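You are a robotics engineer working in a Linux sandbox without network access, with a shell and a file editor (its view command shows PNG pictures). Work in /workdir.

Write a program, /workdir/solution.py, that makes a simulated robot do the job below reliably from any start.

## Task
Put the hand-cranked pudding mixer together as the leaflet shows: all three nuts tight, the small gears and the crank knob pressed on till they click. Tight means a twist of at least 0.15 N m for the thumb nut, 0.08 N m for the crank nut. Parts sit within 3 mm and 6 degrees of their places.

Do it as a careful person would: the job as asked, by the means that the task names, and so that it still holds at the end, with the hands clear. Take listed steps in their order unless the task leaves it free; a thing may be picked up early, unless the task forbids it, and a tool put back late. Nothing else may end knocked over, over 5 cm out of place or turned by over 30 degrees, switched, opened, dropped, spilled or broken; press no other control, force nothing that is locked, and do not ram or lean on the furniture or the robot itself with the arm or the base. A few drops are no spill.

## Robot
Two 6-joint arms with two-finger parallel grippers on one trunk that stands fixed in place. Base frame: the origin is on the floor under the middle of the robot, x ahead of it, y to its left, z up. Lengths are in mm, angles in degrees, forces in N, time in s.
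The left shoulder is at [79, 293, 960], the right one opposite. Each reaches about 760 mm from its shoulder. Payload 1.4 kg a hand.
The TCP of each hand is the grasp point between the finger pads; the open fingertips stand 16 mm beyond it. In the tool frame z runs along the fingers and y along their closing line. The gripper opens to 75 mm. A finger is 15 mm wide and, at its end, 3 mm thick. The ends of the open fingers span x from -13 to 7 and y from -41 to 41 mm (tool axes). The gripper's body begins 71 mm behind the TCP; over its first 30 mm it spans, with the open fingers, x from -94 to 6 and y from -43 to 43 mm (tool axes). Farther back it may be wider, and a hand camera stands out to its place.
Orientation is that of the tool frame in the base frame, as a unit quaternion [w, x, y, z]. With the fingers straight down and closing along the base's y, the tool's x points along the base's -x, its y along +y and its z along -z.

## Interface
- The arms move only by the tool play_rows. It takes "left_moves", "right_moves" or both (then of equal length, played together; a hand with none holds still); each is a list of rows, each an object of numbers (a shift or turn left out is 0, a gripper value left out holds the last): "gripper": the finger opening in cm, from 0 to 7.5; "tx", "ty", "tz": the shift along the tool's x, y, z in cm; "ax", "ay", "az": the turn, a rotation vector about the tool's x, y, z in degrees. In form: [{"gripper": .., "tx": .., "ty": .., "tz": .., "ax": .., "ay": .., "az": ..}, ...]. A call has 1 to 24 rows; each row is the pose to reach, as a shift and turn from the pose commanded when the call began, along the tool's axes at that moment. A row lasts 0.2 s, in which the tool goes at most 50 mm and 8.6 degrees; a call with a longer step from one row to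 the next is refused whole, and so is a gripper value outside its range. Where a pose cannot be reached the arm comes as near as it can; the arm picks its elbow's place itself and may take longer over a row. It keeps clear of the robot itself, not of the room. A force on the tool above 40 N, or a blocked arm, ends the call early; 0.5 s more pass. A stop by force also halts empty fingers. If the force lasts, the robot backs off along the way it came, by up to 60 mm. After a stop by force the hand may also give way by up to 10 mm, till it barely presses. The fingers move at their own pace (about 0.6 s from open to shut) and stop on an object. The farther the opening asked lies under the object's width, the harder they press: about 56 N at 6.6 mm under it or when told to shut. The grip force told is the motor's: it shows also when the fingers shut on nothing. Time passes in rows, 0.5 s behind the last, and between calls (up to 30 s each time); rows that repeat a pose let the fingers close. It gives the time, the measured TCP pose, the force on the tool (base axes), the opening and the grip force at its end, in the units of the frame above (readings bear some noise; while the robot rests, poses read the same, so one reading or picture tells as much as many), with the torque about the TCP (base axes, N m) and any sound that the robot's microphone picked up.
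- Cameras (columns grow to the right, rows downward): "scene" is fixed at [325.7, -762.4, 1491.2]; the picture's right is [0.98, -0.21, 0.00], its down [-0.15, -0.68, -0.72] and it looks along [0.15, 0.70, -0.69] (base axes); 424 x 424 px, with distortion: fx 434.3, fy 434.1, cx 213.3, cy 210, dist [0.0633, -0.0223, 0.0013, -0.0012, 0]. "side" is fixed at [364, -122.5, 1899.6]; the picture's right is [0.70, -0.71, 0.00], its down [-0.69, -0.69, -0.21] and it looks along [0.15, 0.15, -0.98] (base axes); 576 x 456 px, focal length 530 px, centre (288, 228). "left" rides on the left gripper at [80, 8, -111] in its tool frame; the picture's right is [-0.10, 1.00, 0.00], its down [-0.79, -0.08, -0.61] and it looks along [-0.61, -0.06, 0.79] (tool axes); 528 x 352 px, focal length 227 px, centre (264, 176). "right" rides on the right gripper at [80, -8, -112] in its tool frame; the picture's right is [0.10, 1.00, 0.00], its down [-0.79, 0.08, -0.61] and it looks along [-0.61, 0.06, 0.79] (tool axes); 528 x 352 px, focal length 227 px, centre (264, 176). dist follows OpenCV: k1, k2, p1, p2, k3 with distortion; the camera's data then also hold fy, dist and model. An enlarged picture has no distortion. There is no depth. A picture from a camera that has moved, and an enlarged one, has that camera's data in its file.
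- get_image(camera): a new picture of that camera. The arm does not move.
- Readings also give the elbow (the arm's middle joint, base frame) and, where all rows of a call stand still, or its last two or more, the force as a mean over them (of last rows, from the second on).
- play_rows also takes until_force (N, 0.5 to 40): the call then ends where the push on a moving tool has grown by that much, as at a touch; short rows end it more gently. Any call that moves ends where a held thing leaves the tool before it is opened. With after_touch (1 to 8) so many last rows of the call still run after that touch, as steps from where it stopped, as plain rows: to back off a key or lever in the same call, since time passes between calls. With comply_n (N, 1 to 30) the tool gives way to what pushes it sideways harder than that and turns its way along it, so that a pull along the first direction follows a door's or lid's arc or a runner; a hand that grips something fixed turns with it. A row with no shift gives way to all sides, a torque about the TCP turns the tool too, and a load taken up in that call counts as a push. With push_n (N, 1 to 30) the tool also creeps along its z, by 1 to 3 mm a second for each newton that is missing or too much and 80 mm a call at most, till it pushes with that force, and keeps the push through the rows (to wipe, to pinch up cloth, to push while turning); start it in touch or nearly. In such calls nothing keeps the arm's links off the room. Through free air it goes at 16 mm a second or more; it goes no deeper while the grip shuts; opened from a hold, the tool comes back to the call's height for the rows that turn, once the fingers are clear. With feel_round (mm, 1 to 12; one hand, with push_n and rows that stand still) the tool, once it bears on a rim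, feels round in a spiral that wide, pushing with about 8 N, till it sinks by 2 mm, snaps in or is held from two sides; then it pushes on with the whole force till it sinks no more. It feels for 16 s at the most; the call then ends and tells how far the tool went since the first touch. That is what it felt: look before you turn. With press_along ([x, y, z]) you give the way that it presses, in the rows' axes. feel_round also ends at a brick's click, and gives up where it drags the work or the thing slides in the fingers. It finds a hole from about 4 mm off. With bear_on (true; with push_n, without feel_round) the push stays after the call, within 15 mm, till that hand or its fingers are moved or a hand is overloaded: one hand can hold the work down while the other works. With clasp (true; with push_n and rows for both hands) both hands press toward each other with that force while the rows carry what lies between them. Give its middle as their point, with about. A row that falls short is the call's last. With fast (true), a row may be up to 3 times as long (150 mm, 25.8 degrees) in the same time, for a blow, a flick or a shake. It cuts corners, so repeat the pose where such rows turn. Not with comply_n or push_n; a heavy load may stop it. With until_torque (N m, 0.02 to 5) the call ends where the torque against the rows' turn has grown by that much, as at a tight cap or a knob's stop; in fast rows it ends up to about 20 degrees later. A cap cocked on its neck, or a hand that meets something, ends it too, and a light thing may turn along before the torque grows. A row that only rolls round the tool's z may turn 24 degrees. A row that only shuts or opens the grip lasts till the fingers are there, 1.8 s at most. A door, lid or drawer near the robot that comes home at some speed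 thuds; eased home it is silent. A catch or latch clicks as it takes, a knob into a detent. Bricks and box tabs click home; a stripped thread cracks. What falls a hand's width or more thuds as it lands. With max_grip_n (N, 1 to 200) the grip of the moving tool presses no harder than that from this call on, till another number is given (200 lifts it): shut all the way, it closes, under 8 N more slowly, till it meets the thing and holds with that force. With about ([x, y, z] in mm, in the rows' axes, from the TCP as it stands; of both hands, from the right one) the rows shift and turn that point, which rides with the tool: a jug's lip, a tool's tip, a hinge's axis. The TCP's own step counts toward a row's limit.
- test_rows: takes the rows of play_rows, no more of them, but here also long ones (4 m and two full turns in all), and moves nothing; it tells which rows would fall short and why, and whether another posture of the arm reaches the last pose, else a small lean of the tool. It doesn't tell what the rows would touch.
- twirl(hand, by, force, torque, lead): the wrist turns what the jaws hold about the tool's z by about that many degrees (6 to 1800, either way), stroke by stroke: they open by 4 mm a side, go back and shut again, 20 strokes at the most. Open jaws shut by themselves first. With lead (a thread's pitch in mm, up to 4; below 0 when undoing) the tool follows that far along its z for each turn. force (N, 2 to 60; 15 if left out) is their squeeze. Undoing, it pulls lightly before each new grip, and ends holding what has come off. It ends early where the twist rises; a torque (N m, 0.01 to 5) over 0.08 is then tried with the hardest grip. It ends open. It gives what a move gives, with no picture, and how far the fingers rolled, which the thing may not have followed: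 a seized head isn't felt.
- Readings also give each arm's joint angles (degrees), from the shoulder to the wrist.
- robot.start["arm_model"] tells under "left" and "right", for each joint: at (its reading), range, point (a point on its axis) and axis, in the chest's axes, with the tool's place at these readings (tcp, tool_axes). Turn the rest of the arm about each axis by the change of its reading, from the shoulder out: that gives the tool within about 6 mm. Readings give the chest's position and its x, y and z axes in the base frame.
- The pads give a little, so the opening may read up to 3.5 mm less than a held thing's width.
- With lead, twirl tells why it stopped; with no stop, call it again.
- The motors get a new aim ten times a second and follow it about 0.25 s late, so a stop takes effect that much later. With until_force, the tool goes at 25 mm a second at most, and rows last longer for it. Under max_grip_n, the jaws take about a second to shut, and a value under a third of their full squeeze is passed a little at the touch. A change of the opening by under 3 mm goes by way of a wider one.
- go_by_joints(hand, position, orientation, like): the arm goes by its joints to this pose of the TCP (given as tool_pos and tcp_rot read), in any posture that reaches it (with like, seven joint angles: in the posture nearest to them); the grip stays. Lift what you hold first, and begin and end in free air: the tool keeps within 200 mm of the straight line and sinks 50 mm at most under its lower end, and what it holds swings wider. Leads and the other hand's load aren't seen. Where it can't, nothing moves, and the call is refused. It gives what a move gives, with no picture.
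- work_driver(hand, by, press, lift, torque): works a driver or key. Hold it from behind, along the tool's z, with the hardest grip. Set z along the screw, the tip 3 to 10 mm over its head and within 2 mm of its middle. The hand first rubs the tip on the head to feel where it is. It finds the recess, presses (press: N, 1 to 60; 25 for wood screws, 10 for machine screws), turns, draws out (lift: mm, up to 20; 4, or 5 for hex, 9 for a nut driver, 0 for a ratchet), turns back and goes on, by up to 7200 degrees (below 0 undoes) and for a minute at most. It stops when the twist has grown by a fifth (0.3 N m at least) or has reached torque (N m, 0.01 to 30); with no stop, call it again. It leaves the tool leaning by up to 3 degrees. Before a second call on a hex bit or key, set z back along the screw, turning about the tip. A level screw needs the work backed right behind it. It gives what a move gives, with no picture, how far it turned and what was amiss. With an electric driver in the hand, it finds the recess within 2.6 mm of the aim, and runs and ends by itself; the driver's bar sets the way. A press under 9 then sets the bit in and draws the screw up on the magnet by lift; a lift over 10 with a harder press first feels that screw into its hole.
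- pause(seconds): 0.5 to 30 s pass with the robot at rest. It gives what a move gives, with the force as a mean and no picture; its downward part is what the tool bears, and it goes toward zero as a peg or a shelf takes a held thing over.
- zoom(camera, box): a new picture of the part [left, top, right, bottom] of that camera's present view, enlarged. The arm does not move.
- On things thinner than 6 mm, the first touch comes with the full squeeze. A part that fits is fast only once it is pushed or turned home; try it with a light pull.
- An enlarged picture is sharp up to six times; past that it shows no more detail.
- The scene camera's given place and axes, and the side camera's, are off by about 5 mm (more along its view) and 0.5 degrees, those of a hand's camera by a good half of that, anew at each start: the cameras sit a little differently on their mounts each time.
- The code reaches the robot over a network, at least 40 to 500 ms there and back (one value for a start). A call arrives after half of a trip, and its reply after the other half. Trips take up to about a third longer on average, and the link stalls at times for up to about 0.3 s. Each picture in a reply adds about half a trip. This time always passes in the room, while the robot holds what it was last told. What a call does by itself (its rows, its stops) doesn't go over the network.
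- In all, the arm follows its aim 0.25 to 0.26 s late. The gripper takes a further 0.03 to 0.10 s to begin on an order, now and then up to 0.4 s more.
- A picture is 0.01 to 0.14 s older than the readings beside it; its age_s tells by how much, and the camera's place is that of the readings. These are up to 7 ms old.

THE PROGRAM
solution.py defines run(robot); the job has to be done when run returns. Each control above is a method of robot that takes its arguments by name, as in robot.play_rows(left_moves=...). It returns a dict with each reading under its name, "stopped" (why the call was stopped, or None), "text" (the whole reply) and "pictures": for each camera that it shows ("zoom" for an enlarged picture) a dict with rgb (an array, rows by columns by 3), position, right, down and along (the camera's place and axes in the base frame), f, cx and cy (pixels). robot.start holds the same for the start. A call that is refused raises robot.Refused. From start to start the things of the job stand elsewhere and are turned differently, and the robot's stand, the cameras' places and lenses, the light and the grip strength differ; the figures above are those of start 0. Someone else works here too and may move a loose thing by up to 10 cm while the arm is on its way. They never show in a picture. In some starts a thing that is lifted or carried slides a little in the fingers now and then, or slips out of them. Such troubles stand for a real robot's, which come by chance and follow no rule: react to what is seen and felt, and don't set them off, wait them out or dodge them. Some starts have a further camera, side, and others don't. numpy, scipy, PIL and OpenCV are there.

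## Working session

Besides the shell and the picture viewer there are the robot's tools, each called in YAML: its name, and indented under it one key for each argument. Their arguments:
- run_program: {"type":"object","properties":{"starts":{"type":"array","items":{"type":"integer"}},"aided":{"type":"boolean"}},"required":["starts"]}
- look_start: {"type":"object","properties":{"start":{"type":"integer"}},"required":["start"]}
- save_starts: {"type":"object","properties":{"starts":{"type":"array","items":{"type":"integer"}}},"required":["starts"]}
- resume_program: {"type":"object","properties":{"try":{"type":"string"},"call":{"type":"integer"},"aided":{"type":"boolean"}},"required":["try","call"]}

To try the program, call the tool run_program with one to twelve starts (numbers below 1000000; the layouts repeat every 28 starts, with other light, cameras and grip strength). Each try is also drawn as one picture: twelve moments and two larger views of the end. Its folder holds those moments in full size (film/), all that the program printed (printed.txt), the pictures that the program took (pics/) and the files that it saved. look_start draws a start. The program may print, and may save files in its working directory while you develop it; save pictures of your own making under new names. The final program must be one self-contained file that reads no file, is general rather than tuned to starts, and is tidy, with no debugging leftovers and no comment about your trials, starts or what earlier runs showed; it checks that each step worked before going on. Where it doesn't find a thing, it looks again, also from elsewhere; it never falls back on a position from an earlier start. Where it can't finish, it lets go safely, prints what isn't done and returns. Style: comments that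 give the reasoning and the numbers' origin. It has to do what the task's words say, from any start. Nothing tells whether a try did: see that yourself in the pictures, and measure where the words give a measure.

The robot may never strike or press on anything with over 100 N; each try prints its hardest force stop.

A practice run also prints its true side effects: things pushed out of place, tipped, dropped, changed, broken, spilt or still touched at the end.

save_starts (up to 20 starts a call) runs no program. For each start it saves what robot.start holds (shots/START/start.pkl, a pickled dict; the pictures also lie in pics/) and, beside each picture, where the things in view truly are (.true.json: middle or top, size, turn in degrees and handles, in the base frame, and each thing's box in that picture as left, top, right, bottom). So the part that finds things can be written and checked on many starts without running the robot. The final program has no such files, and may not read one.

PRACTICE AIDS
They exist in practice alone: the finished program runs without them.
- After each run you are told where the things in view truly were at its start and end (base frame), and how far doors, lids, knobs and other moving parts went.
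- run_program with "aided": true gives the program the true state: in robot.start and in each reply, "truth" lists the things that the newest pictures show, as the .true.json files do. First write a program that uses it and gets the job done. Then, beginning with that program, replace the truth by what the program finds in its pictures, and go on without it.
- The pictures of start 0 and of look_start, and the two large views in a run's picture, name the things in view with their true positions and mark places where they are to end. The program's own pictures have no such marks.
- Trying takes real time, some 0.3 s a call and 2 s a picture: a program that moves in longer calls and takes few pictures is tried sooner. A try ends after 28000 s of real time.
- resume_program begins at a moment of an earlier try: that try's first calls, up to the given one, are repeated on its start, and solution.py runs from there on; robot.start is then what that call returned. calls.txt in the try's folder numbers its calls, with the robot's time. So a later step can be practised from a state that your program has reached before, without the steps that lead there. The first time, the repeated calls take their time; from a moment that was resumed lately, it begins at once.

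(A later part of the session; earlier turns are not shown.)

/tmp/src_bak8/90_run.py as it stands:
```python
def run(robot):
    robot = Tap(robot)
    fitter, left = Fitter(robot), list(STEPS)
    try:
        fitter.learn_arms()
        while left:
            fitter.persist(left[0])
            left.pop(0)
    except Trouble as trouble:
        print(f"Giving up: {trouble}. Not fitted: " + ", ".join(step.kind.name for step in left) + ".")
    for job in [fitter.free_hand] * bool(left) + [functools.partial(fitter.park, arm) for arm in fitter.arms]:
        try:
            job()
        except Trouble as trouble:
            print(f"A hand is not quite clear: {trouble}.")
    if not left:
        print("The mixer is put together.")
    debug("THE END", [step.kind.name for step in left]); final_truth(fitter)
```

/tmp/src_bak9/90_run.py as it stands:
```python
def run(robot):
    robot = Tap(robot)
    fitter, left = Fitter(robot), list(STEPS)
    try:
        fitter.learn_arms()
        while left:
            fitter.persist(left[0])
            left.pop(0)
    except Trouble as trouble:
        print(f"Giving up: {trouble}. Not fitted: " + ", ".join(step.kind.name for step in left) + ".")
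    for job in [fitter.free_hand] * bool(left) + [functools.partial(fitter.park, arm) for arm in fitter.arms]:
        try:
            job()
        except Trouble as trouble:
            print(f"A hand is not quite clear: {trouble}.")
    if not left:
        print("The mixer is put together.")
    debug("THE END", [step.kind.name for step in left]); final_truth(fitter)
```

```bash
cd /workdir; cat src/70_sight.py
```

```text
# ======================================================================================
# Finding the things
# ======================================================================================

class Lookout:
    """Knows where the things are, by looking at them."""

    def __init__(self, robot):
        self.robot = robot
        self.arms = [Arm(robot, "left"), Arm(robot, "right")]
        self.things, self.bowl = [], None
        self.mounted = []       # the parts that are on the bowl, and go where it goes
        self.middle = None      # where the bowl first stood
        self.table = None       # the corners of the stretch that is known to be table
        self.furthest = 700.0   # the leaflet stands behind this x
        self.last_seen = None   # where the part that went missing was
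        self.lost = set()       # the kinds of which that has happened
        self.must_search = True
        self.busy = self.arms[0]        # the arm that is not parked

    def relief(self, but=(), level=TABLE):
        return Relief([thing for thing in self.things if thing not in but], level)

    def unknown_level(self):
        """What has not been found may stand anywhere, and on a tray: this is how high it reaches."""
        return TABLE + max([kind.height + 8 for kind in self.missing() if kind.handles], default=0)

    def loose(self):
        return [thing for thing in self.things if thing.kind.handles and thing not in self.mounted]

    def go(self, arm, T, opening=None):
        for other in self.arms:
            if other is not arm:
                self.park(other)
        self.busy = arm
        # Loose things may have been moved unseen, so on a long way an empty hand clears them all.
        tallest = max([thing.kind.height + 10 for thing in self.loose()], default=0)
        far = norm((T - arm.T)[:2, 3]) > 50
        least = max(TABLE + tallest * (far and not arm.held), self.unknown_level() + 12)
        arm.follow(way_to(arm, T, self.relief([arm.held]), least, opening), opening)

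    def park(self, arm):
        """Out to the side and high up, clear of the other arm and of the cameras' view."""
        T = pose(arm.linkage.base + [150, 190 * arm.side, 30], facing(50 * arm.side))
        if norm(arm.T[:3, 3] - T[:3, 3]) > 60:
            arm.follow(way_to(arm, T, self.relief([arm.held]), self.unknown_level() + 12))

    def bowl_guesses(self, views):
        """Likely places of the bowl: green patches with its round outline."""
        poses = poses_at(np.arange(250, 850, 6), np.arange(-600, 600, 6), [TABLE], [0])
        scores = np.zeros(len(poses))
        for view in views:
            points, tangents, weights = view.outline(self.bowl.shape, upright([550, 0, TABLE]))
            wall = np.abs(np.hypot(points[:, 0], points[:, 1]) - 84) < 12
            red, green, blue = view.blurred(1.5).transpose(2, 0, 1) + 10
            mint = ((green > 1.08 * red) & (green > blue)).astype(np.float32)
            mint = cv2.GaussianBlur(mint, (0, 0), 40 * view.scale([550, 0, TABLE]))
            share = sample(mint, view.pixels(poses[:, :3, 3] + 55 * UP))
            outline = view.agreement((points[wall], tangents[wall], weights[wall]), poses, 4, 80)
            scores = np.maximum(scores, (outline + 0.5 * share) * view.shows(poses[:, :3, 3] + 55 * UP))
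        return [T for T, _ in peaks(poses, scores, 3, 80)]

    def sight_bowl(self, view, yaw_known):
        """Fit the bowl in a view whose direction may be 9 degrees off."""
        shape, fits = self.bowl.shape, []
        yaws = [0] if yaw_known else range(0, 180, 10)
        swings = np.array([view.T @ pose(R=rot([x, y, 0])) @ inv(view.T)
                           for x in np.arange(-9, 9.1, 0.6) for y in np.arange(-9, 9.1, 0.6)])
        for yaw in yaws:
            T = self.bowl.T @ upright([0, 0, 0], yaw)
            scores = view.agreement(view.outline(shape, T), swings @ T, 2.5)
            fits += [(score, T) for T, score in peaks(swings @ T, scores, 2, 4)]
        fits = [fit([view], shape, T, [20, 20, 20, 4, 4, 6], reach=reach)
                for _, T in sorted(fits, key=lambda pair: -pair[0])[:4] for reach in (4, 9)]
        best = max(fits, key=lambda found: found.score)
        # The rim's two edges are 3.7 mm apart, and a fit can take one for the other.
        tries = [fit([view], shape, shifted(best.T, 3 * way * axis), [20, 20, 20, 4, 4, 6], reach=2)
                 for axis in view.T[:3, :3].T for way in (-1, 1)]
        return max(tries + [best], key=lambda found: found.score)

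    def learn_arms(self):
        """Find the bowl, and learn the arms' errors by seeing it from postures that differ a lot."""
        for arm in self.arms:
            self.park(arm)
        fixed = [View(self.robot.get_image(camera=name)["pictures"][name])
                 for name in ("scene", "side") if name in self.robot.start["pictures"]]
        self.bowl = Thing(BOWL, upright([550, 0, TABLE]))
        guesses, sightings = self.bowl_guesses(fixed), []
        self.bowl.T = guesses.pop(0)
        for arm in sorted(self.arms, key=lambda arm: norm(arm.linkage.base - self.bowl.T[:3, 3])):
            used, pictures, seen = [], [], 0
            while seen < 6:
                middle = self.bowl.T[:3, 3] + 50 * UP
                options = viewpoints(arm, middle, (300, 380), self.relief(level=self.unknown_level()), middle[0] + 100)
                if len(used) > 14 or not options:
                    raise Trouble(f"the {arm.name} hand's camera does not find the bowl")
                if used:
                    T, q, _, _ = max(options, key=lambda o: min(norm((o[1] - q) * [2, 1, 1, 1, 1, 0.5]) for q in used))
                else:
                    T, q, _, _ = min(options, key=lambda o: abs(o[2]) + abs(o[3] - 15))
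                used.append(q)
                self.go(arm, T, 75)
                view = arm.picture()
                pictures.append(view)
                found = self.sight_bowl(view, bool(sightings))
                if found.score > 0.45:
                    close = arm.close_up(apply(found.T, self.bowl.shape.corners), 6)
                    arm.compare_mount()
                    found = fit([close], self.bowl.shape, close.T @ inv(view.T) @ found.T, [10, 10, 10, 3, 3, 3])
                    view = close
                debug("cal", arm.name, q.round(), round(found.score, 2), found.T[:3, 3].round(1))
                if found.score < 0.55:
                    if not sightings and guesses:
                        self.bowl.T, used = guesses.pop(0), []
                    continue
                if not sightings:
                    self.bowl.T = upright([*found.T[:2, 3], TABLE], yaw_of(found.T))
                turn = np.kron(np.eye(2), view.T[:3, :3])
                # Neighbouring edge samples err alike, so a fit is less sure than its sum says.
                covariance = 9 * np.linalg.inv(turn.T @ found.info @ turn + 0.01 * np.eye(6))
                q = arm.linkage.joints(view.told @ inv(arm.told_mount), nearest=True)
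                sightings.append((arm, q, inv(view.T) @ found.T, covariance))
                seen += 1
                if seen in (1, 6):
                    arm.find_mount(pictures)
                    debug("mount", gap(arm.mount, arm.told_mount).round(2))
                self.bowl.T = calibrate(self.arms, sightings, self.bowl.T)
            debug(arm.errors.round(2), self.bowl.T[:3, 3].round(1))
        self.things.append(self.bowl)
        self.middle = self.bowl.T[:3, 3]
        self.furthest = self.middle[0] + 100

    # ---- the table ----

    def on_table(self, point):
        """How far inside the stretch that is known to be table a point lies."""
        return min(*(point[:2] - self.table[0]), *(self.table[1] - point[:2]))

    def missing(self):
        return [kind for kind in (BOWL, TRAY, TUBE) + PARTS
                if sum(thing.kind.part is kind for thing in self.things) < kind.count]

    def lose(self, thing):
        """The thing is not where it was thought to be."""
        self.things = [other for other in self.things if other is not thing]
        self.mounted = [other for other in self.mounted if other is not thing]
        self.last_seen, self.must_search = apply(thing.T, thing.kind.middle), True
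        self.lost.add(thing.kind.part)

    def look_from_above(self, point, turn=0.0, distances=(300, 360, 430), arm=None):
        """Bring a hand's camera over a point, turned about so from the arm. Returns the arm, if it can."""
        arm = arm or reach_of(self.arms, point)[0]
        options = viewpoints(arm, point, distances, self.relief([arm.held], self.unknown_level()), self.furthest)
        if not options:
            return None
        self.go(arm, min(options, key=lambda option: abs(option[2] - turn) + 3 * abs(option[3])
                         + norm((option[0] @ arm.mount)[:3, 3] - point))[0])
        return arm

    def confirm(self, views, guesses):
        """Fit the guessed things in each of the views that show them. Returns their scores: halfway
        between the mean and the best of the views, since something not yet known may hide them in some."""
        fits = [[] for _ in guesses]
        for view in views:
            for thing, found in zip(guesses, fits):
                kind = thing.kind
                outline = apply(thing.T, kind.rim + kind.height / 2 * UP)
                middle = outline.mean(0)
                if unit(view.eye - middle)[2] > 0.45 and view.frames(outline).any() and \
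                        view.shows(outline, self.blockers(view, middle)).mean() > (0.6 if kind.extent < 60 else 0.35):
                    radius, swing = max(7.0, kind.extent / 10), 45 if kind.period <= 90 else 12
                    found.append((self.search(view, thing, radius, swing), view))
        scores = []
        for thing, found in zip(guesses, fits):
            best = max([best for best, _ in found] + [Fit(thing.T)], key=lambda best: best.score)
            scores.append((best.score + sum(best.score for best, _ in found) / (len(found) + 0.2)) / 2)
            large = thing.kind.extent > 60 and scores[-1] > 0.35
            if large:       # one view may show no more of it than a straight edge
                best = fit([view for _, view in found], thing.shape, best.T, [8, 8, 1, 0.3, 0.3, 3], reach=4)
            thing.T = best.T if lean_of(thing.T) > 2.5 else upright([*best.T[:2, 3], thing.T[2, 3]], yaw_of(best.T))
            if large:
                scores[-1] = (scores[-1] + min(weakest_side(views, thing), 0.7)) / 2
        return scores

    def guesses(self, kinds, views, area, count):
        """The likeliest things of those kinds in an area, so many of each, with their scores. Parts stand on the
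        table or on a tray, but one that has been dropped may lie on any flat thing, or in the bowl."""
        level = TABLE + (40 if any(kind in self.lost for kind in kinds) else 6)
        decks = [apply(thing.T, deck) for thing in self.things for deck in thing.shape.decks]
        decks = [deck for deck in decks if deck[:, 2].max() < level]
        charts = [Chart(kind, area, Relief(decks=decks)) for kind in kinds]
        for view in views if charts else ():
            view = view.without([(thing.shape, thing.T) for thing in self.things], decks)
            for chart in charts:
                chart.add(view)
        return [guess for chart in charts for guess in chart.guesses(count)]

    def ranked(self, views, guesses):
        return sorted(zip(self.confirm(views, guesses), guesses), key=lambda pair: -pair[0])

    def recognise(self, views, area, sure):
        """Add the things not yet found that the views show. The large ones go first: they give the
        height at which the small ones stand, and their edges are then no longer taken for others."""
        for kinds, count in (((TRAY,), 14), ((LID, COVER, BRIDGE), 14), (PARTS + (TUBE,), 20)):
            kinds = [kind for kind in self.missing() if kind in kinds and kind not in self.lost]
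            for score, thing in self.ranked(views, [thing for _, thing in self.guesses(kinds, views, area, count)]):
                debug_if(score > 0.35 and not any(overlap(thing, other) for other in self.things), "  seen", thing.kind.name, round(score, 2), thing.T[:3, 3].round(), round(yaw_of(thing.T)), "" if thing.kind in self.missing() else "SPARE")
                wanted = score > sure and thing.kind in self.missing()
                if wanted and not any(overlap(thing, other) for other in self.things):
                    self.things.append(thing)

    def lying_anyhow(self, kinds, views, area, count):
        """Guesses at a lost part in each of those stances, flat or leaning on what is under it; best first."""
        guesses, relief = self.guesses(kinds, views, area, count), self.relief()
        guesses = [(score, thing) for score, thing in guesses if self.on_table(apply(thing.T, thing.kind.middle)) > -5]
        leaning = [(score, propped(thing, relief)) for score, thing in guesses]
        guesses += [(score, thing) for score, thing in leaning if lean_of(thing.T) > 2.5]
        scores = self.confirm(views, [thing for _, thing in guesses])
        return [guesses[k][1] for k in np.argsort([-rough - fine for (rough, _), fine in zip(guesses, scores)])]

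    def refit(self, views, thing):
        """Fit a guessed part freely, however its teeth may be turned. Returns a score and the part's pose."""
        part, T = thing.kind.part, thing.T @ thing.kind.stance
        shape, blockers = Group([(thing.shape, inv(thing.kind.stance))]), self.blockers(views[0], T[:3, 3])
        spins = np.arange(5) * part.period / 5 if 0 < part.period < 180 else [0]
        fits = [fit(views, shape, T, [4, 4, 4, 5, 5, 5], blockers, 3) for T in spun([T], spins)]
        T = max(fits, key=lambda found: found.score).T
        # The views disagree by up to 3 mm. A tray's rim bears out the long sides of a nut on edge, but not its ends.
        return np.mean([fit([view], shape, T, [2, 2, 2, 1, 1, 1], blockers, 3.5).weakest for view in views]), T

    def examine(self, part, point, turns=(-50, 50)):
        """Close looks from several sides tell whether a lost part is near that point, and how it lies."""
        views = []
        for turn in turns:
            arm = self.look_from_above(point, turn, (220, 280, 360))
            views += [arm.close_up([point], max(part.extent, part.height / 2) + 35)] if arm else []
        guesses = self.lying_anyhow(stances(part, True), views, (point[:2, None] + [-35, 35]).ravel(), 2)
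        fits = [self.refit(views, thing) for thing in guesses[:20]]
        score, T = max(fits, key=lambda pair: pair[0], default=(0, None))
        debug("examine", part.name, point.round(), round(score, 2))
        if score < 0.34:
            return False
        thing = as_it_lies(part, T)
        rim = apply(thing.T, thing.kind.rim)
        floor = self.relief().under(rim.mean(0))
        if np.abs(rim[:, 2] - floor).max() < 4:     # within the fit's error, it lies flat
            thing.T = upright([*thing.T[:2, 3], floor], yaw_of(thing.T))
        self.things.append(thing)
        debug("EXAMINED", part.name, round(lean_of(T)), round(score, 2), truth_of(self, thing))
        return True

    def recover(self, part, views, area, examined):
        """Examine the three likeliest places of a lost part; a place gets a second chance from other sides."""
        points = []
        for thing in self.lying_anyhow(stances(part), views, area, 8):
            point = apply(thing.T, thing.kind.middle)
            times = sum(kind is part and norm(point - other) < 25 for kind, other in examined)
            if times < 2 and len(points) < 3 and all(norm(point - other) > 30 for other in points):
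                points.append(point)
                examined.append((part, point))
                if self.examine(part, point, (0, -100, 100) if times else (-50, 50)):
                    return

    def find_missing(self):
        """Look round where a part was last seen, then all over the table, then again from other sides."""
        # The table is 1.2 m wide, with the bowl near its middle; no hand reaches beyond x = 800.
        table = [np.array([x, self.middle[1] + y, TABLE]) for k, y in enumerate((400, 190, -20, -230, -440))
                 for x in (370, 480, 590, 700)[::1 if k % 2 else -1]]
        area = [230, 800, self.middle[1] - 660, self.middle[1] + 640]
        rounds = [([point + [0, aside, 0] for point in table], turn, area, sure)
                  for aside, turn, sure in ((0, 0, 0.5), (90, 50, 0.47), (-70, -50, 0.42))]
        if self.last_seen is not None:
            x, y, _ = self.last_seen
            near = [np.array([x + 75 * k, y, TABLE]) for k in (-1, 0, 1)]
            rounds[:0] = [(near, turn, [x - 170, x + 170, y - 170, y + 170], 0.55) for turn in (0, 50)]
        views, examined = [], []
        for points, turn, area, sure in rounds:
            if not any(kind.handles for kind in self.missing()):
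                break
            for point in points:
                arm = self.look_from_above(point, turn)
                views += [arm.overview()] if arm else []
            self.recognise(views, area, sure)
            for part in self.missing():
                if part in self.lost:
                    self.recover(part, views, area, examined)
            if self.table is None:
                self.table = table_bounds(views, self.things)
        self.last_seen, self.must_search = None, False

    # ---- close looks ----

    def blockers(self, view, point, but=()):
        """The (shape, pose) of the things that may stand between the camera and a point."""
        found, sight = [], (point - view.eye)[:2]
        for thing in self.things:
            if thing not in but and not any(thing is arm.held for arm in self.arms):
                offset = (thing.T[:3, 3] - view.eye)[:2]
                nearest = sight * np.clip(offset @ sight / (sight @ sight), 0, 1)
                if norm(offset - nearest) < np.abs(thing.shape.corners[:, :2]).max() + 70:
                    found.append((thing.shape, thing.T))
        return found

    def search(self, view, thing, radius, swing=12.0, but=()):
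        """The best fit of a standing thing within `radius` mm and `swing` degrees of its pose."""
        x, y, z = thing.T[:3, 3]
        blockers = self.blockers(view, thing.T[:3, 3], [thing, *but])
        extent = np.abs(thing.shape.corners[:, :2]).max()
        swing, step = min(swing, thing.kind.period / 2), max(1.0, radius / 12)
        steps = np.arange(-radius, radius + 0.1, step)
        yaws = np.linspace(-swing, swing, 2 * math.ceil(math.radians(swing) * extent / step / 1.5) + 1)
        T = settled(thing.T)
        poses = poses_at(x + steps, y + steps, [z], yaws) @ pose(R=T[:3, :3])
        scores = view.agreement(view.outline(thing.shape, T, blockers), poses, 0.7 * step)
        spread = [4, 4, *((3, 2, 2) if lean_of(T) > 2.5 else (1.2, 0.4, 0.4)), 6 if thing.kind.period else 0.01]
        fits = [fit([view], thing.shape, T, spread, blockers, reach=1.5 * step) for T, _ in peaks(poses, scores, 2, 3)]
        return max(fits + [Fit(thing.T)], key=lambda found: found.score)

    def look_at(self, arm, thing, radius=7.0):
        """A close look at a standing thing from where the hand is."""
        view = arm.close_up(apply(thing.T, thing.shape.corners), radius + 2)
        found = self.search(view, thing, radius)
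        debug("look", thing.kind.name, round(found.score, 2), gap(found.T, thing.T))
        if found.score > 0.45:
            thing.T = found.T if lean_of(thing.T) > 2.5 else levelled(found.T)
        return found.score > 0.45

    def mixer(self):
        """The bowl with what is firm on it, as one thing."""
        mixer = Thing(BOWL, self.bowl.T)
        mixer.shape = Group([(thing.shape, inv(self.bowl.T) @ thing.T) for thing in self.firm()])
        return mixer

    def firm(self):
        """The beaters wobble, the small gears turn, and so does a nut until it is tight."""
        return [self.bowl] + [thing for thing in self.mounted
                              if thing.tight or thing.kind not in (BEATER, SMALL_GEAR, THUMB_NUT, CRANK_NUT)]

    def shift_mixer(self, T):
        for thing in self.mounted:
            thing.T = T @ inv(self.bowl.T) @ thing.T
        self.bowl.T = T

    def sight_mixer(self, views, searches=(0, 12)):
        """Fit the mixer where it is thought to be (0), or else at its best place within so many mm."""
        mixer, members = self.mixer(), self.firm()
        blockers = self.blockers(views[0], mixer.T[:3, 3], members)
        for radius in searches:
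            # Its foot grips the table alike all round, so it turns by about a degree for each mm that it slides.
            T = self.search(views[0], mixer, radius, min(radius + 3, 90), members).T if radius else mixer.T
            # The bare bowl shows its turn by the ears alone; while they are hidden, the last value stands.
            ears = apply(T, [[x, y, 89] for x in (-124, 124) for y in (-17, 17)])
            shows_turn = views[0].shows(ears, blockers).any() or any(thing.kind is BRIDGE for thing in members)
            level = upright([*T[:2, 3], TABLE], yaw_of(T if shows_turn else mixer.T))
            # It stands level on the table, give or take the arm's own 2 mm and 0.6 degrees. Those are
            # taken five times finer, since neighbouring edge samples err alike and so count too much.
            found = fit(views, mixer.shape, T, [4, 4, 0.4, 0.12, 0.12, 2 if shows_turn else 0.01], blockers, 4, level)
            debug("mixer", radius, round(found.score, 2), gap(found.T, self.bowl.T), found.T[2, 3].round(1), shows_turn)
            if found.score > 0.4 and abs(found.T[2, 3] - TABLE) < 8 and lean_of(found.T) < 3:
                self.shift_mixer(found.T)
                return True
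        return False

    def find_mixer(self):
        """Look at the mixer from above, and search for it if it has moved. Returns the arm that looks."""
        for turn, distance in ((0, 340), (50, 380), (-50, 380), (0, 260)):
            arm = self.look_from_above(self.bowl.T[:3, 3] + 80 * UP, turn, (distance, distance - 50),
                                       self.busy if self.busy.held else None)
            if arm:
                view = arm.close_up(apply(self.bowl.T, self.bowl.shape.corners), 15)
                if self.sight_mixer([view], [12]) or self.sight_mixer([arm.picture()], [120]):
                    return arm
        raise Trouble("the bowl is not to be found")

    def sight_held(self, arm, view):
        """Measure how the part lies in the fingers. It can slide and turn in the plane between them, and
        spin about its handle."""
        tool, shape = view.T @ inv(arm.mount), arm.held.shape
        blockers = [(other, inv(tool) @ T) for other, T in self.blockers(view, tool[:3, 3])]
        blockers.append((finger_shape(arm.opening + 1.6, edges=False), np.eye(4)))
        view, spread = view.moved(arm.mount), [1, 1, 1, 2, 2, 2]
        best = fit([view], shape, arm.hold, spread, blockers)
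        pads, handle = pose([0, 0, 10]), pose(arm.held.kind.handles[arm.grip.handle][0])
        poses = [np.array(spun([arm.hold @ handle], range(-24, 25, 2))) @ inv(handle)]
        for turn in np.arange(-32, 33, 4):
            turned = pads @ pose(R=rot([0, turn, 0])) @ inv(pads) @ arm.hold
            poses.append(poses_at(np.arange(-12, 13, 2), [0], np.arange(-10, 21, 2), [0]) @ turned)
        poses = np.concatenate(poses)
        scores = view.agreement(view.outline(shape, arm.hold, blockers), poses, 1.2)
        for T, _ in peaks(poses, scores, 3, 3):
            slid = fit([view], shape, T, [3, 1, 3, 2, 4, 4], blockers, 3)
            slid = fit([view], shape, slid.T, spread, blockers)
            # A fit can gain by hiding the edges that speak against it, so it must also show as many.
            if slid.score > max(best.score + 0.08, 0.45) and slid.score * slid.seen > best.score * best.seen:
                best = slid
        debug("held", round(best.score, 2), gap(best.T, arm.hold), arm.opening)
        if best.score > 0.4:
            arm.hold = best.T
        return best.score > 0.25
```

```bash
cd /workdir; cat src/80_hands.py; cat src/90_run.py
```

```text
# ======================================================================================
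# Taking, carrying and putting down
# ======================================================================================

class Handler(Lookout):

    def __init__(self, robot):
        super().__init__(robot)
        self.reserved = []      # outlines on the table within which nothing may be put down
        self.workplace = None   # where the bowl is to stand
        self.hemmed_in = []     # parts that no hand can take until the bowl has made way
        self.staying = []       # parts for which there is no other place
        self.tried = []         # (kind, pose of the tool) of all takings so far
        self.failed = []        # (arm, tilt) of the grips in which the part that is due did not go on

    # ---- one part ----

    def pick(self, thing, arm, grip):
        """Take a standing part. The hand keeps its planned heading where the part is round."""
        yaw = yaw_of(thing.T)

        def tool():
            spin = yaw - yaw_of(thing.T) if thing.kind.spins is ANY else 0
            return settled(thing.T) @ upright([0, 0, 0], spin) @ inv(grip.hold)

        def hover():
            T = hover_over(arm, tool(), grip.rise)
            if T is None:
                raise Trouble(f"the {thing.kind.name} is just out of reach in this grip")
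            return T

        self.tried.append((thing.kind, tool()))
        self.go(arm, hover(), grip.gape)
        arm.approach(hover())
        if not self.look_at(arm, thing, 10):
            self.lose(thing)
            raise Trouble(f"the {thing.kind.name} is not where it was")
        arm.approach(hover())
        arm.move(tool(), pace=8)
        debug("down", gap(arm.T, tool()))
        self.look_at(arm, thing, 3)
        for _ in range(2):
            miss = gap(arm.T, tool())
            if norm(miss[:2]) > 1.8 or abs(miss[2]) > 1.5:
                arm.play([nudged(arm.aim, -0.7 * miss)])
                debug("down", gap(arm.T, tool()))
        arm.play([arm.aim] * 2, 0)
        debug("shut", gap(arm.T, tool()), arm.opening, arm.reply[arm.name + "_grip_force"])
        if not grip.holds(arm.opening) or gap(arm.T, tool())[2] > 6:
            self.lose(thing)
            raise Trouble(f"the fingers did not get hold of the {thing.kind.name}")
        hold = inv(arm.T) @ thing.T
        # The fingers have drawn the handle to the middle between them.
        arm.held, arm.hold = thing, shifted(hold, [0, -apply(hold, thing.kind.handles[grip.handle][0])[1], 0])
        arm.grip = grip
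        self.lift(arm)
        self.check_hold(arm)
        self.sight_held(arm, arm.close_up(apply(arm.T @ arm.hold, thing.shape.corners), 12))

    def lift(self, arm):
        """Draw the held part straight up, off the table or off the pin that it is on."""
        T = arm.T @ arm.hold
        points = apply(T, arm.held.kind.points)
        # On the bowl, a lid's edge may be under the cover, and would lift the whole mixer.
        aside = 3 * T[:3, 1] * (arm.held.kind is LID and T[2, 3] > TABLE + 70)
        if aside.any():
            arm.play([shifted(arm.aim, aside)] * 2)
        foot = points[points[:, 2] < points[:, 2].min() + 4]
        self.withdraw(arm, max(15, 6 - self.relief([arm.held]).room(foot, 0)), aside)

    def check_hold(self, arm):
        if not arm.grip.holds(arm.opening):
            raise Trouble(f"the {arm.held.kind.name} has slipped in the fingers")

    def let_go(self, arm):
        thing, grip = arm.held, arm.grip
        thing.T, arm.held = arm.T @ arm.hold, None
        arm.play([arm.aim] * 2, grip.gape)
        arm.settle()
        self.withdraw(arm, grip.rise)

    def withdraw(self, arm, rise, aside=0.0):
        """Straight up, or as far as the arm's reach allows."""
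        for height in np.arange(rise, 0, -4):
            hover = hover_over(arm, shifted(arm.T, aside), height)
            if hover is not None:
                arm.move(hover, pace=8)
                return

    def set_down(self, arm, T):
        tool = T @ inv(arm.hold)
        self.go(arm, shifted(tool, 12 * UP))
        arm.approach(shifted(tool, 8 * UP), 2)
        arm.move(shifted(tool, -2 * UP), pace=2.5)
        debug("put", gap(arm.T, tool), arm.force)
        self.let_go(arm)

    def put_down(self, arm, T):
        thing = arm.held
        self.set_down(arm, T)
        thing.T = upright([*thing.T[:2, 3], T[2, 3]], yaw_of(thing.T))
        if not self.look_at(arm, thing, 10):
            self.lose(thing)
            raise Trouble(f"the {thing.kind.name} did not stay where it was put down")

    def put_away(self, arm):
        """Put the held part on a free spot that the hand reaches as it now holds it."""
        thing, relief = arm.held, self.relief([arm.held])
        grip = copy.copy(arm.grip)
        grip.hold = arm.hold
        for rank, (_, spot) in enumerate(self.spots(thing, thing.T[:3, 3], relief)):
            move = bringing([Move(0, arm, grip)], self.free_poses(thing, spot, relief), 25, relief)
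            if move and move.cost < 4 + rank / 10:
                return self.put_down(arm, move.goal)
        raise Trouble(f"there is no place to put the {thing.kind.name}")

    def takes(self, thing, makeshift=False):
        """The ways to take a part, best first. A way that has been tried counts as worse."""
        takes = takings(self.arms, thing.kind, thing.T, self.relief([thing]), makeshift)
        for take in takes:
            take.cost += 1.5 * self.failed.count((take.arm, take.grip.tilt))
        for kind, tool in self.tried:
            if kind is thing.kind and norm((tool - thing.T)[:3, 3]) < 150:
                for take in takes:
                    apart = gap(thing.T @ inv(take.grip.hold), tool)
                    take.cost += 2.0 * (norm(apart[:3]) < 20 and norm(apart[3:]) < 25)
        return sorted(takes, key=lambda take: take.cost)

    def ways_to_take(self, thing):
        """The best ways to take a part; whatever is in the way of all of them is set aside first."""
        for _ in range(3):
            takes = self.takes(thing)
            if not takes or takes[0].cost > 6.5:
                takes = sorted(takes + self.takes(thing, makeshift=True), key=lambda take: take.cost)
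            if takes:
                return takes
            others = sorted((other for other in self.loose() if other is not thing),
                            key=lambda other: norm(other.T[:3, 3] - thing.T[:3, 3]))[:5]
            for blocker in others + [None]:
                relief = self.relief([thing] + ([blocker] if blocker else others))
                takes = takings(self.arms, thing.kind, thing.T, relief, True)
                if takes:
                    break
            else:
                break
            hand = apply(thing.T @ inv(takes[0].grip.hold), hand_points(75, 1))
            self.reserved.append(cv2.convexHull(hand[:, :2].astype(np.float32)))
            try:
                self.set_aside(blocker or others[0])
            finally:
                self.reserved.pop()
        if takings(self.arms, thing.kind, thing.T, self.relief([self.bowl, *self.mounted, *self.loose()]), True):
            self.hemmed_in, self.workplace = [thing], None
        raise Trouble(f"no hand can take the {thing.kind.name}")

    def spots(self, thing, wanted, relief):
        """Free places for a part, best first: handy for the arm that works at `wanted`."""
        arm, found = reach_of(self.arms, wanted)[0], []
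        middle = thing.kind.middle
        for x in range(280, 640, 20):
            for y in range(-800, 801, 20):
                spot = np.array([x, y, 0.0])
                floor = float(relief.under(spot))
                if floor < TABLE + 5 and self.on_table(spot) > 25 and norm(apply(thing.T, middle)[:2] - spot[:2]) > 30:
                    far = norm((spot - arm.linkage.base)[:2])
                    cost = max(far - 420, 300 - far, 0) / 30 + norm((spot - wanted)[:2]) / 400
                    cost += 0.8 * sum(relief.under(spot, beside) > floor + 9 for beside in (44, 60))
                    found.append((cost, spot + floor * UP))
        return sorted(found, key=lambda pair: pair[0])

    def is_free(self, thing, T, relief):
        """Whether a part at pose T would lie flat and clear of all else."""
        rim = apply(T, thing.kind.rim)
        if np.ptp(relief.under(apply(T, thing.kind.points), 14)) > 0.5 or min(map(self.on_table, rim[::4])) < 5:
            return False
        return not any(cv2.pointPolygonTest(outline, (float(x), float(y)), True) > -12
                       for outline in self.reserved for x, y, _ in rim[::2])

    def free_poses(self, thing, spot, relief):
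        poses = (upright(spot, yaw_of(thing.T) + spin) @ pose(-thing.kind.middle) for spin in ANY)
        return [T for T in poses if self.is_free(thing, T, relief)]

    def set_aside(self, thing, wanted=None, onward=None):
        """Put a part on a free spot that is handy for going to `wanted`. If the way it is turned
        matters, `onward` tells how awkward a pose is for what comes next."""
        takes, relief = self.ways_to_take(thing), self.relief([thing])
        best, tried = None, 0
        for cost, spot in self.spots(thing, self.workplace[:3, 3] if wanted is None else wanted, relief):
            if best and (best.cost < cost + takes[0].cost + 0.5 or tried > 12):
                break
            poses = self.free_poses(thing, spot, relief)
            tried += bool(poses)
            for more, goals in [(onward(T), [T]) for T in poses] if onward else [(0, poses)]:
                if goals and (not best or takes[0].cost + cost + more < best.cost):
                    move = bringing(takes[:60], goals, 25, relief)
                    if move and (not best or move.cost + cost + more < best.cost):
                        best = Move(move.cost + cost + more, move.arm, move.grip, move.goal)
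        if not best:
            self.staying.append(thing)
            raise Trouble(f"there is no place to put the {thing.kind.name}")
        debug("ASIDE", thing.kind.name, thing.T[:3, 3].round(), best.arm.name, best.grip.tilt, best.grip.handle, round(best.cost, 1), best.goal[:3, 3].round(), round(yaw_of(best.goal)))
        self.put_down(best.arm, self.take_for(thing, best))

    def stand_up(self, thing):
        """Tip a fallen part over toward upright and put it on a free spot; where no hand can do that
        from where it lies, only move it."""
        kind, relief, best = thing.kind, self.relief([thing]), None

        def ease_of_tipping(T):
            return min([take.cost + tippings(take.grip)[0][0] for take in takings(self.arms, kind, T, relief)
                        if tippings(take.grip)], default=30)

        # Of the takes that differ only in their heading, the best will do.
        takes = {(take.arm, take.grip.tilt, kind.lean < 180 and take.grip.hold[1, 1] > 0): take
                 for take in self.ways_to_take(thing)[::-1]}
        options = sorted(((take.cost + cost, take, T) for take in takes.values() for cost, T in tippings(take.grip)),
                         key=lambda option: option[0])
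        # It might roll a little, so it keeps away from the table's edge.
        spots = [(cost / 2, spot) for cost, spot in self.spots(thing, thing.T[:3, 3], relief)
                 if self.on_table(spot) > 50 and relief.under(spot, 32) < spot[2] + 0.5]
        for far, spot in spots[::len(spots) // 60 + 1]:
            for cost, take, tipped in options:
                if not best or far + cost < best.cost - 1:
                    goals = (upright(spot, yaw) @ tipped for yaw in ANY)
                    goals = [T for T in goals if take.arm.joints_for(T @ inv(take.grip.hold)) is not None
                             and self.is_free(thing, T, relief)]
                    move = bringing([Move(far + cost, take.arm, take.grip)], goals, 25, relief)
                    if move and (not best or move.cost < best.cost):
                        best = move
        if not best or best.cost > 16 and not thing.moved:
            thing.moved = True
            return self.set_aside(thing, thing.T[:3, 3], ease_of_tipping)
        debug("STAND", kind.name, kind.lean, thing.T[:3, 3].round(), best.arm.name, best.grip.tilt, round(lean_of(best.goal @ kind.stance)), round(best.cost, 1), best.goal[:3, 3].round())
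        self.pick(thing, best.arm, best.grip)
        # A part on its head is round, and the hand keeps its planned heading however the part is turned.
        self.set_down(best.arm, best.goal @ upright([0, 0, 0], yaw_of(inv(best.grip.hold) @ best.arm.hold)))
        self.lose(thing)
        self.must_search = not self.examine(kind.part, apply(thing.T, kind.middle) * [1, 1, 0] + TABLE * UP)
        if self.must_search:
            raise Trouble(f"the {kind.name} did not stay where it was put down")

    def take_for(self, thing, move):
        """Take the part, and return its goal: a round one's is turned so that the hand's heading is as planned."""
        self.pick(thing, move.arm, move.grip)
        goal = move.goal
        if thing.kind.spins is ANY:
            goal = levelled(goal, yaw_of(goal @ inv(move.grip.hold) @ move.arm.hold))
        return goal

    def align(self, arm, seat, above, looks=2, away=np.zeros(3)):
        """Bring the held part to `above` mm over its seat (a pose in the bowl's frame), by sight."""
        def tool():
            return shifted(self.bowl.T @ seat, above * UP) @ inv(arm.hold)

        for _ in range(looks):
            arm.approach(tool(), 2, away)
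            self.sight_both(arm)
            debug("align", gap(arm.T @ arm.hold, shifted(self.bowl.T @ seat, above * UP)), arm.lag)
        arm.approach(tool(), 1, away)

    def sight_both(self, arm):
        """See the held part and the mixer from the same place, so that the arm's errors cancel."""
        wide = arm.picture()
        close = arm.close_up(apply(arm.T @ arm.hold, arm.held.shape.corners), 12)
        wide.T = close.T
        self.check_hold(arm)
        if not self.sight_held(arm, close):
            raise Trouble(f"the {arm.held.kind.name} can't be made out in the fingers")
        wide.cover = close.cover = arm.cover()
        if not self.sight_mixer([wide, close]):
            raise Trouble("the bowl is not where it was")

    # ---- the bowl ----

    def choose_workplace(self):
        """Where the bowl should stand, so that an upright hand can turn all three nuts: it does so
        between 330 and 430 mm from its arm's foot, and reaches 460 mm at the most."""
        start, options = levelled(self.bowl.T), []
        others = [thing for thing in self.things if thing not in [self.bowl] + self.mounted]
        for dx in range(-260, 91, 10):
            for dy in range(-120, 121, 15):
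                for turn in range(-90, 91, 15):
                    T = nudged(start, np.array([dx, dy, 0, 0, 0, turn]))
                    far = [reach_of(self.arms, apply(T, [x, 0, 0]))[1] for x in (-STUD, 0, STUD)]
                    lids = max(reach_of(self.arms, apply(T, [0, y, 0]))[1] for y in (-60, 60))
                    other = max(norm((T[:3, 3] - arm.linkage.base)[:2]) for arm in self.arms)
                    cost = sum(max(r - 430, 330 - r, 0) for r in far) / 14
                    cost += max(other - 500, 0) / 40 + max(lids - 480, 0) / 30
                    makes_way = all(norm((thing.T - T)[:2, 3]) > norm((thing.T - start)[:2, 3]) + 40
                                    for thing in self.hemmed_in)
                    cost += 10 * (not makes_way) + math.hypot(dx, dy) / 200 + abs(turn) / 50
                    # Its foot has a radius of 76 mm, and it creeps by some 25 mm while the nuts are turned.
                    if T[0, 3] > self.table[0, 0] + 105 and T[0, 3] < self.middle[0] + 10:
                        options.append((cost, T))
        best = None
        for cost, T in sorted(options, key=lambda pair: pair[0]):
            if best and best[0] <= cost:
                break
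            swept = swept_by(slide_poses(start, T), others)
            if all(thing.kind.handles and thing not in self.hemmed_in + self.staying for thing in swept):
                cost += sum({BRIDGE: 5.0, LID: 3.0, BEATER: 2.0}.get(thing.kind, 0.8) for thing in swept)
                if (not best or cost < best[0]) and self.rim_grip(T, swept):
                    best = cost, T, swept
        if not best:
            raise Trouble("there is no place within reach for the bowl")
        debug("WORKPLACE", round(best[0], 1), start[:3, 3].round(), best[1][:3, 3].round(), round(yaw_of(best[1])), [t.kind.name for t in best[2]])
        return best[1]

    def rim_grip(self, T, but=()):
        """The best (arm, pose of the tool on the bowl) for sliding the bowl to T."""
        relief, on_bowl = self.relief([self.bowl, *self.mounted, *but]), Relief(self.mounted)
        poses, found = slide_poses(levelled(self.bowl.T), T), []
        for arm in self.arms:
            for grip in rim_grips():
                if (arm.joints_for(shifted(poses[0] @ grip, 45 * UP)) is not None
                        and strain(arm, poses[0] @ grip, 30, on_bowl) is not None):
                    costs = [strain(arm, P @ grip, 30, relief) for P in poses[:-1:4] + poses[-1:]]
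                    if None not in costs:
                        # Pulled by the point that leads, the bowl follows without twisting the grip.
                        leads = unit(poses[0][:3, :3] @ (grip[:3, 3] * [1, 1, 0])) @ unit(T[:3, 3] - poses[0][:3, 3])
                        found.append((max(costs) - leads, arm, grip))
        return min(found, key=lambda option: option[0])[1:] if found else None

    def at_workplace(self):
        miss = gap(self.bowl.T, self.workplace)
        return norm(miss[:2]) < 25 and abs(miss[5]) < 12

    def bring_bowl(self):
        self.workplace = self.choose_workplace()
        if self.at_workplace() and not self.hemmed_in:
            return
        poses = slide_poses(levelled(self.bowl.T), self.workplace)
        track = np.concatenate([ring(112, at=T[:2, 3]) for T in poses] + [footprint(poses[-1])])
        self.reserved.append(cv2.convexHull(track.astype(np.float32)))
        try:
            for thing in sorted(swept_by(poses, self.loose()), key=lambda thing: thing.T[0, 3]):
                self.set_aside(thing)
        finally:
            self.reserved.pop()
        found = self.rim_grip(self.workplace)
        if not found:
            raise Trouble("no hand can take the bowl's rim")
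        arm, grip = found

        def tool(back=0):
            return levelled(self.bowl.T) @ grip @ pose([0, 0, -back])

        self.go(arm, tool(35), 30)
        arm.approach(tool(35))
        if not self.sight_mixer([arm.picture()]):
            raise Trouble("the bowl is not where it was")
        arm.approach(tool(30))
        arm.move(tool(), pace=8)
        arm.play([arm.aim] * 2, 0)
        debug("rim", arm.opening, gap(arm.T, tool()))
        held = inv(arm.T) @ self.bowl.T
        self.workplace[2, 3] = self.bowl.T[2, 3]
        path = slide_poses(levelled(self.bowl.T), self.workplace)
        aims = [arm.aim]
        for T in path:
            aims += between(aims[-1], arm.aim_for(shifted(T @ grip, 1.0 * UP)), 8)
        arm.play(aims[1:] + aims[-1:])
        debug("slid", arm.opening, arm.force, gap(arm.T @ held, self.workplace))
        self.shift_mixer(levelled(arm.T @ held))
        arm.play([arm.aim] * 2, 30)
        arm.move(arm.T @ pose([0, 0, -35]), pace=8)
        self.hemmed_in = []
        self.find_mixer()
        debug("BOWL", gap(self.bowl.T, self.workplace))


def run(robot):
    robot = debug_tap(robot)
    fitter, left = Fitter(robot), list(STEPS)
    try:
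        fitter.learn_arms()
        while left:
            fitter.persist(left[0])
            left.pop(0)
        print("The mixer is put together.")
    except MISHAPS as trouble:
        print(f"Giving up: {trouble}. Not done: " + ", ".join(step.kind.name for step in left) + ".")
    for job in [fitter.free_hand] * bool(left) + [functools.partial(fitter.park, arm) for arm in fitter.arms]:
        try:
            job()
        except MISHAPS as trouble:
            print(f"A hand is not quite clear: {trouble}.")
    debug_end(fitter, left)
```

```bash
cd /workdir; cat src/65_plan.py; for s in 20 21 24; do echo == $s; cat runs/044_start$s/printed.txt; wc -l runs/044_start$s/calls.txt; ls runs/044_start$s/pics | wc -l; done
```

```text
# ======================================================================================
# Planning: which hand takes a part how, so that it can also put it where it belongs
# ======================================================================================

class Grip:
    """A way to hold a part. hold: its pose in the tool's frame; gape: the opening next to it."""

    def __init__(self, kind, handle, turn, tilt, spare=14.0):
        point, self.width, _ = kind.handles[handle]
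        self.kind, self.handle, self.tilt, self.gape = kind, handle, tilt, min(self.width + spare, 75.0)
        self.cost = abs(tilt) / 12 + 2.5 * (handle > 0) + 2 * (spare < 14)
        # A fingertip is a wedge whose end spans x = -4 to 6 at z = 15 to 16. The handle's upright
        # line leaves by that end, and one of these corners is the lowest point.
        R = facing(turn, tilt)
        tip = np.array([1 + 2.5 * math.sin(math.radians(tilt)), 0, 15])
        drop = -((np.array([[5.8, 0, 16], [-3, 0, 16]]) - tip) @ R[2]).min()
        self.hold = inv(pose(point + drop * UP - R @ tip, R))
        # How high over its grip the hand waits: clear of a low part, and round a tall one's tip.
        self.rise = min(kind.height - point[2] + 14, 30.0)

    def holds(self, opening):
        """Whether the fingers have shut on the handle and nothing else. Their pads give by 0.5 to 3.5 mm,
        and a tray's rim would add 3 mm."""
        return self.width - 4.5 < opening < self.width + 0.3


@functools.lru_cache(None)
def grips_of(kind, makeshift):
    """The grips in which the hand is clear of the part itself and of the table. The more it is
    tilted, the farther it reaches, and the lower its camera hangs."""
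    tilts = (0, 10, 20, 30, 38, 45, 50, 53, 56, 60, 65, 70)
    tilts += (-10, -20, -30, -35, -40, -45) if kind.lean else (-12, -24) if makeshift else ()
    if makeshift:
        grips = [Grip(kind, handle, turn + more, tilt, 7.0) for handle, (_, _, turns) in enumerate(kind.handles)
                 for turn in turns for more in ((0, 7.5) if turns is ANY else (0,)) for tilt in tilts]
    else:
        grips = [Grip(kind, 0, turn, tilt) for turn in kind.handles[0][2] for tilt in tilts]
    thing = Thing(kind, upright([500, 0, TABLE]))
    relief = Relief([thing])
    return [grip for grip in grips
            if relief.room(apply(thing.T @ inv(grip.hold), hand_points(round(grip.width + 16), 1)), 0) > 1]


def hover_over(arm, T, rise):
    """Where the hand waits and looks before it goes to pose T round a part: `rise` mm higher,
    and drawn back along the fingers if it must be."""
    for back in (0.0, 0.5, 1.0):
        way = (1 - back) * UP - back * T[:3, 2]
        hover = shifted(T, rise * way / way[2])
        if arm.joints_for(shifted(hover, 6 * UP)) is not None:
            return hover
    return None


def strain(arm, T, opening, relief):
    """How awkward a pose of the hand is: 0 if not at all, None if it is out of the question."""
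    q = arm.joints_for(T, spare=2.5)
    if q is None or not -80 < q[0] * arm.side < 85:
        return None
    hand = hand_points(round(opening), arm.side)
    points, tips = apply(T, hand), hand[:, 2] > -25
    if relief.room(points[tips], 0) < 1 or relief.room(points[~tips], 6) < 3 or in_own_way(arm, points):
        return None
    cramped = sum(relief.room(points[tips], beside) < 1 or relief.room(points[~tips], 2 * beside + 4) < 7
                  for beside in (2, 4, 8))
    return 1.2 * cramped + max(0, 12 - arm.linkage.spare(q)) / 4 + abs(q[5]) / 200


def pinches(T, grip, relief):
    """Whether fingers that shut at pose T would catch something else with the part, such as a tray's rim.
    They are followed 4 mm into the part, since that thing may be nearer than it was seen to be."""
    hand = np.concatenate([hand_points(round(grip.width) + more, 1) for more in (-8, 0, 8)])
    return relief.room(apply(T, hand[hand[:, 2] > -25]), 0) < 1


def is_trapped(arm, T, grip, relief):
    """Whether the hand at pose T can't rise straight up far enough to be clear of the things round it."""
    points = apply(T, np.r_[hand_points(round(grip.width), arm.side), apply(grip.hold, grip.kind.rim)])
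    return arm.joints_for(shifted(T, max(MARGIN - relief.room(points, 30), 0) * UP)) is None


def hidden_share(arm, T, grip, relief):
    """The share of the part that other things hide from the camera of a hand at pose T."""
    rim, handle = grip.kind.rim, np.array(grip.kind.handles[grip.handle][0])
    points = apply(T @ grip.hold, np.r_[rim, (rim + handle * [1, 1, 0]) / 2] + (handle[2] + 3) * UP)
    sights = points + (apply(T, arm.mount[:3, 3]) - points) * np.linspace(0.1, 0.9, 33)[:, None, None]
    return float((sights[..., 2] < relief.under(sights)).any(0).mean())


class Move:
    """An arm takes a part in a grip and brings it to the pose `goal`."""

    def __init__(self, cost, arm, grip, goal=None):
        self.cost, self.arm, self.grip, self.goal = cost, arm, grip, goal


def takings(arms, kind, T, relief, makeshift=False):
    """The ways to take a part that stands at T, best first; the relief is that of all else."""
    found = []
    for arm in arms:
        for grip in grips_of(kind, makeshift):
            tool = T @ inv(grip.hold)
            cost = strain(arm, tool, grip.gape, relief)
            if cost is not None and not pinches(tool, grip, relief):
                hover = hover_over(arm, tool, grip.rise)
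                waiting = None if hover is None else strain(arm, hover, grip.gape, relief)
                if waiting is not None:
                    cost = max(cost, waiting) + 5 * is_trapped(arm, tool, grip, relief)
                    cost += 6 * hidden_share(arm, tool, grip, relief)
                    found.append(Move(cost + grip.cost, arm, grip))
    return sorted(found, key=lambda move: move.cost)


def bringing(takes, goals, rise, relief):
    """The best of those ways that also brings the part down on one of the goals from `rise` mm above."""
    best, tried = None, set()
    for take in takes:
        if best and best.cost <= take.cost:
            break
        if take.grip.kind.spins is ANY:       # then all headings of the hand come to the same
            if (take.arm, take.grip.tilt) in tried:
                continue
            tried.add((take.arm, take.grip.tilt))
        for goal in goals:
            tool = goal @ inv(take.grip.hold)
            cost = strain(take.arm, tool, take.grip.gape, relief)
            above = None if cost is None else take.arm.joints_for(shifted(tool, rise * UP))
            if above is not None:
                # A part may come to lie 2 degrees askew in the fingers, which takes 8 mm more reach.
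                cost += take.cost + max(0, 10 - take.arm.linkage.spare(above)) / 1.5
                cost += 8 * hidden_share(take.arm, tool, take.grip, relief)
                if not best or cost < best.cost:
                    best = Move(cost, take.arm, take.grip, goal)
    return best


@functools.lru_cache(None)
def tippings(grip):
    """The poses, on the floor at the origin, to which a hand in that grip can tip a fallen part and let
    it go, each with how awkward it is; best first."""
    kind, found = grip.kind, []
    for lean in kind.release:
        for way in (1, -1):
            T = pose(R=facing(0, grip.tilt + way * (kind.lean - lean))) @ grip.hold
            T = shifted(T, -apply(T, kind.shape.corners)[:, 2].min() * UP)
            hand = hand_points(round(grip.gape), 1)
            heights = apply(T @ inv(grip.hold), hand)[:, 2]
            if abs(lean_of(T @ kind.stance) - lean) < 2 and heights.min() > 1 and heights[hand[:, 2] < -25].min() > 7:
                found.append(((lean - kind.release[0]) / 12, T))
    return found


def spun(seats, spins):
    return [seat @ upright([0, 0, 0], spin) for seat in seats for spin in spins]


def turn_left(goals, T):
    """How awkward the turn from pose T to the nearest of the goals is."""
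    return min(abs(wrap(yaw_of(T) - yaw_of(goal))) for goal in goals) / 30


def reach_of(arms, point):
    """The arm that is nearest to a point, and its distance as seen from above."""
    return min(((norm((point - arm.linkage.base)[:2]), arm) for arm in arms), key=lambda pair: pair[0])[::-1]


def rim_grips():
    """Poses of the tool, in the bowl's frame, with a finger on either side of its wall.

    The wall leans out by 12 degrees, and its middle is at radius 90 where the fingertips come."""
    wall = pose([90, 0, 73], rot([0, 11.9, 0]))
    return [upright([0, 0, 0], round_by) @ wall @ pose(R=facing(flip, tilt)) @ pose([-1, 0, -15])
            for round_by in range(0, 360, 15) if 40 < round_by % 180 < 140 for flip in (90, -90) for tilt in (0, 15)]


def slide_poses(A, B):
    step = gap(B, A)
    count = math.ceil(max(norm(step[:3]) / 15, abs(step[5]) / 7, 1))
    return [nudged(A, step * k / count) for k in range(count + 1)]


def footprint(T):
    """Outline of the room that the mixer needs at pose T, for a hand to get at what stands next to it."""
    points = np.concatenate([ring(118)] + [ring(48, at=(way * STUD, 0)) for way in (-1, 1)])
    return apply(T, at_height(points, 0))[:, :2]


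def swept_by(poses, things):
    """Those of the things that the bowl would touch, or come to stand too near to, on its slide.
    Low things only meet its foot, and not if it moves away from them."""
    middles = np.array([T[:2, 3] for T in poses])
    ears = np.array([apply(T, [way * STUD, 0, 0])[:2] for T in poses for way in (-1, 1)])
    found = []
    for thing in things:
        points = apply(thing.T, thing.kind.rim)[:, None, :2]
        from_middle, from_ears = (lengths(points - these).min(0) for these in (middles, ears))
        near = from_middle[1:].min() < min(97 if thing.kind.handles else 88, from_middle[0])
        if thing.kind.handles:
            near |= from_middle[-1] < 112 or from_ears[-2:].min() < 42
            near |= thing.kind.height > 60 and (from_middle.min() < 108 or from_ears.min() < 38)
        if near:
            found.append(thing)
    return found


== 20
Trying again: the thumb nut is no longer on its stud.
Giving up: a thumb nut is not to be found. Not done: thumb nut, small gear, large gear, cover, crank arm, crank nut, crank knob, splash lid.
971 runs/044_start20/calls.txt
1010
== 21
Trying again: the right arm was stopped on its way: stopped in row 10 (right hand): the held thing left the tool; the commanded pose is now the measured one.
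Trying again: the fingers did not get hold of the beater.
Trying again: no hand can take the beater.
Trying again: no hand can take the beater.
Trying again: no hand can take the beater.
Trying again: no hand can take the beater.
Trying again: no hand can take the beater.
Trying again: no hand can take the beater.
Trying again: no hand can take the beater.
Trying again: no hand can take the beater.
Trying again: no hand can take the beater.
Trying again: no hand can take the beater.
Giving up: it went wrong too often. Not done: beater, bridge, thumb nut, small gear, large gear, cover, crank arm, crank nut, crank knob, splash lid.
402 runs/044_start21/calls.txt
260
== 24
Trying again: the crank arm is not where it was.
Trying again: the bowl is not where it was.
Trying again: there is no place to put the small gear.
Trying again: no hand can take the small gear.
Trying again: the small gear is not where it was.
Giving up: a small gear is not to be found. Not done: small gear, large gear, cover, crank arm, crank nut, crank knob, splash lid.
1243 runs/044_start24/calls.txt
1162
```

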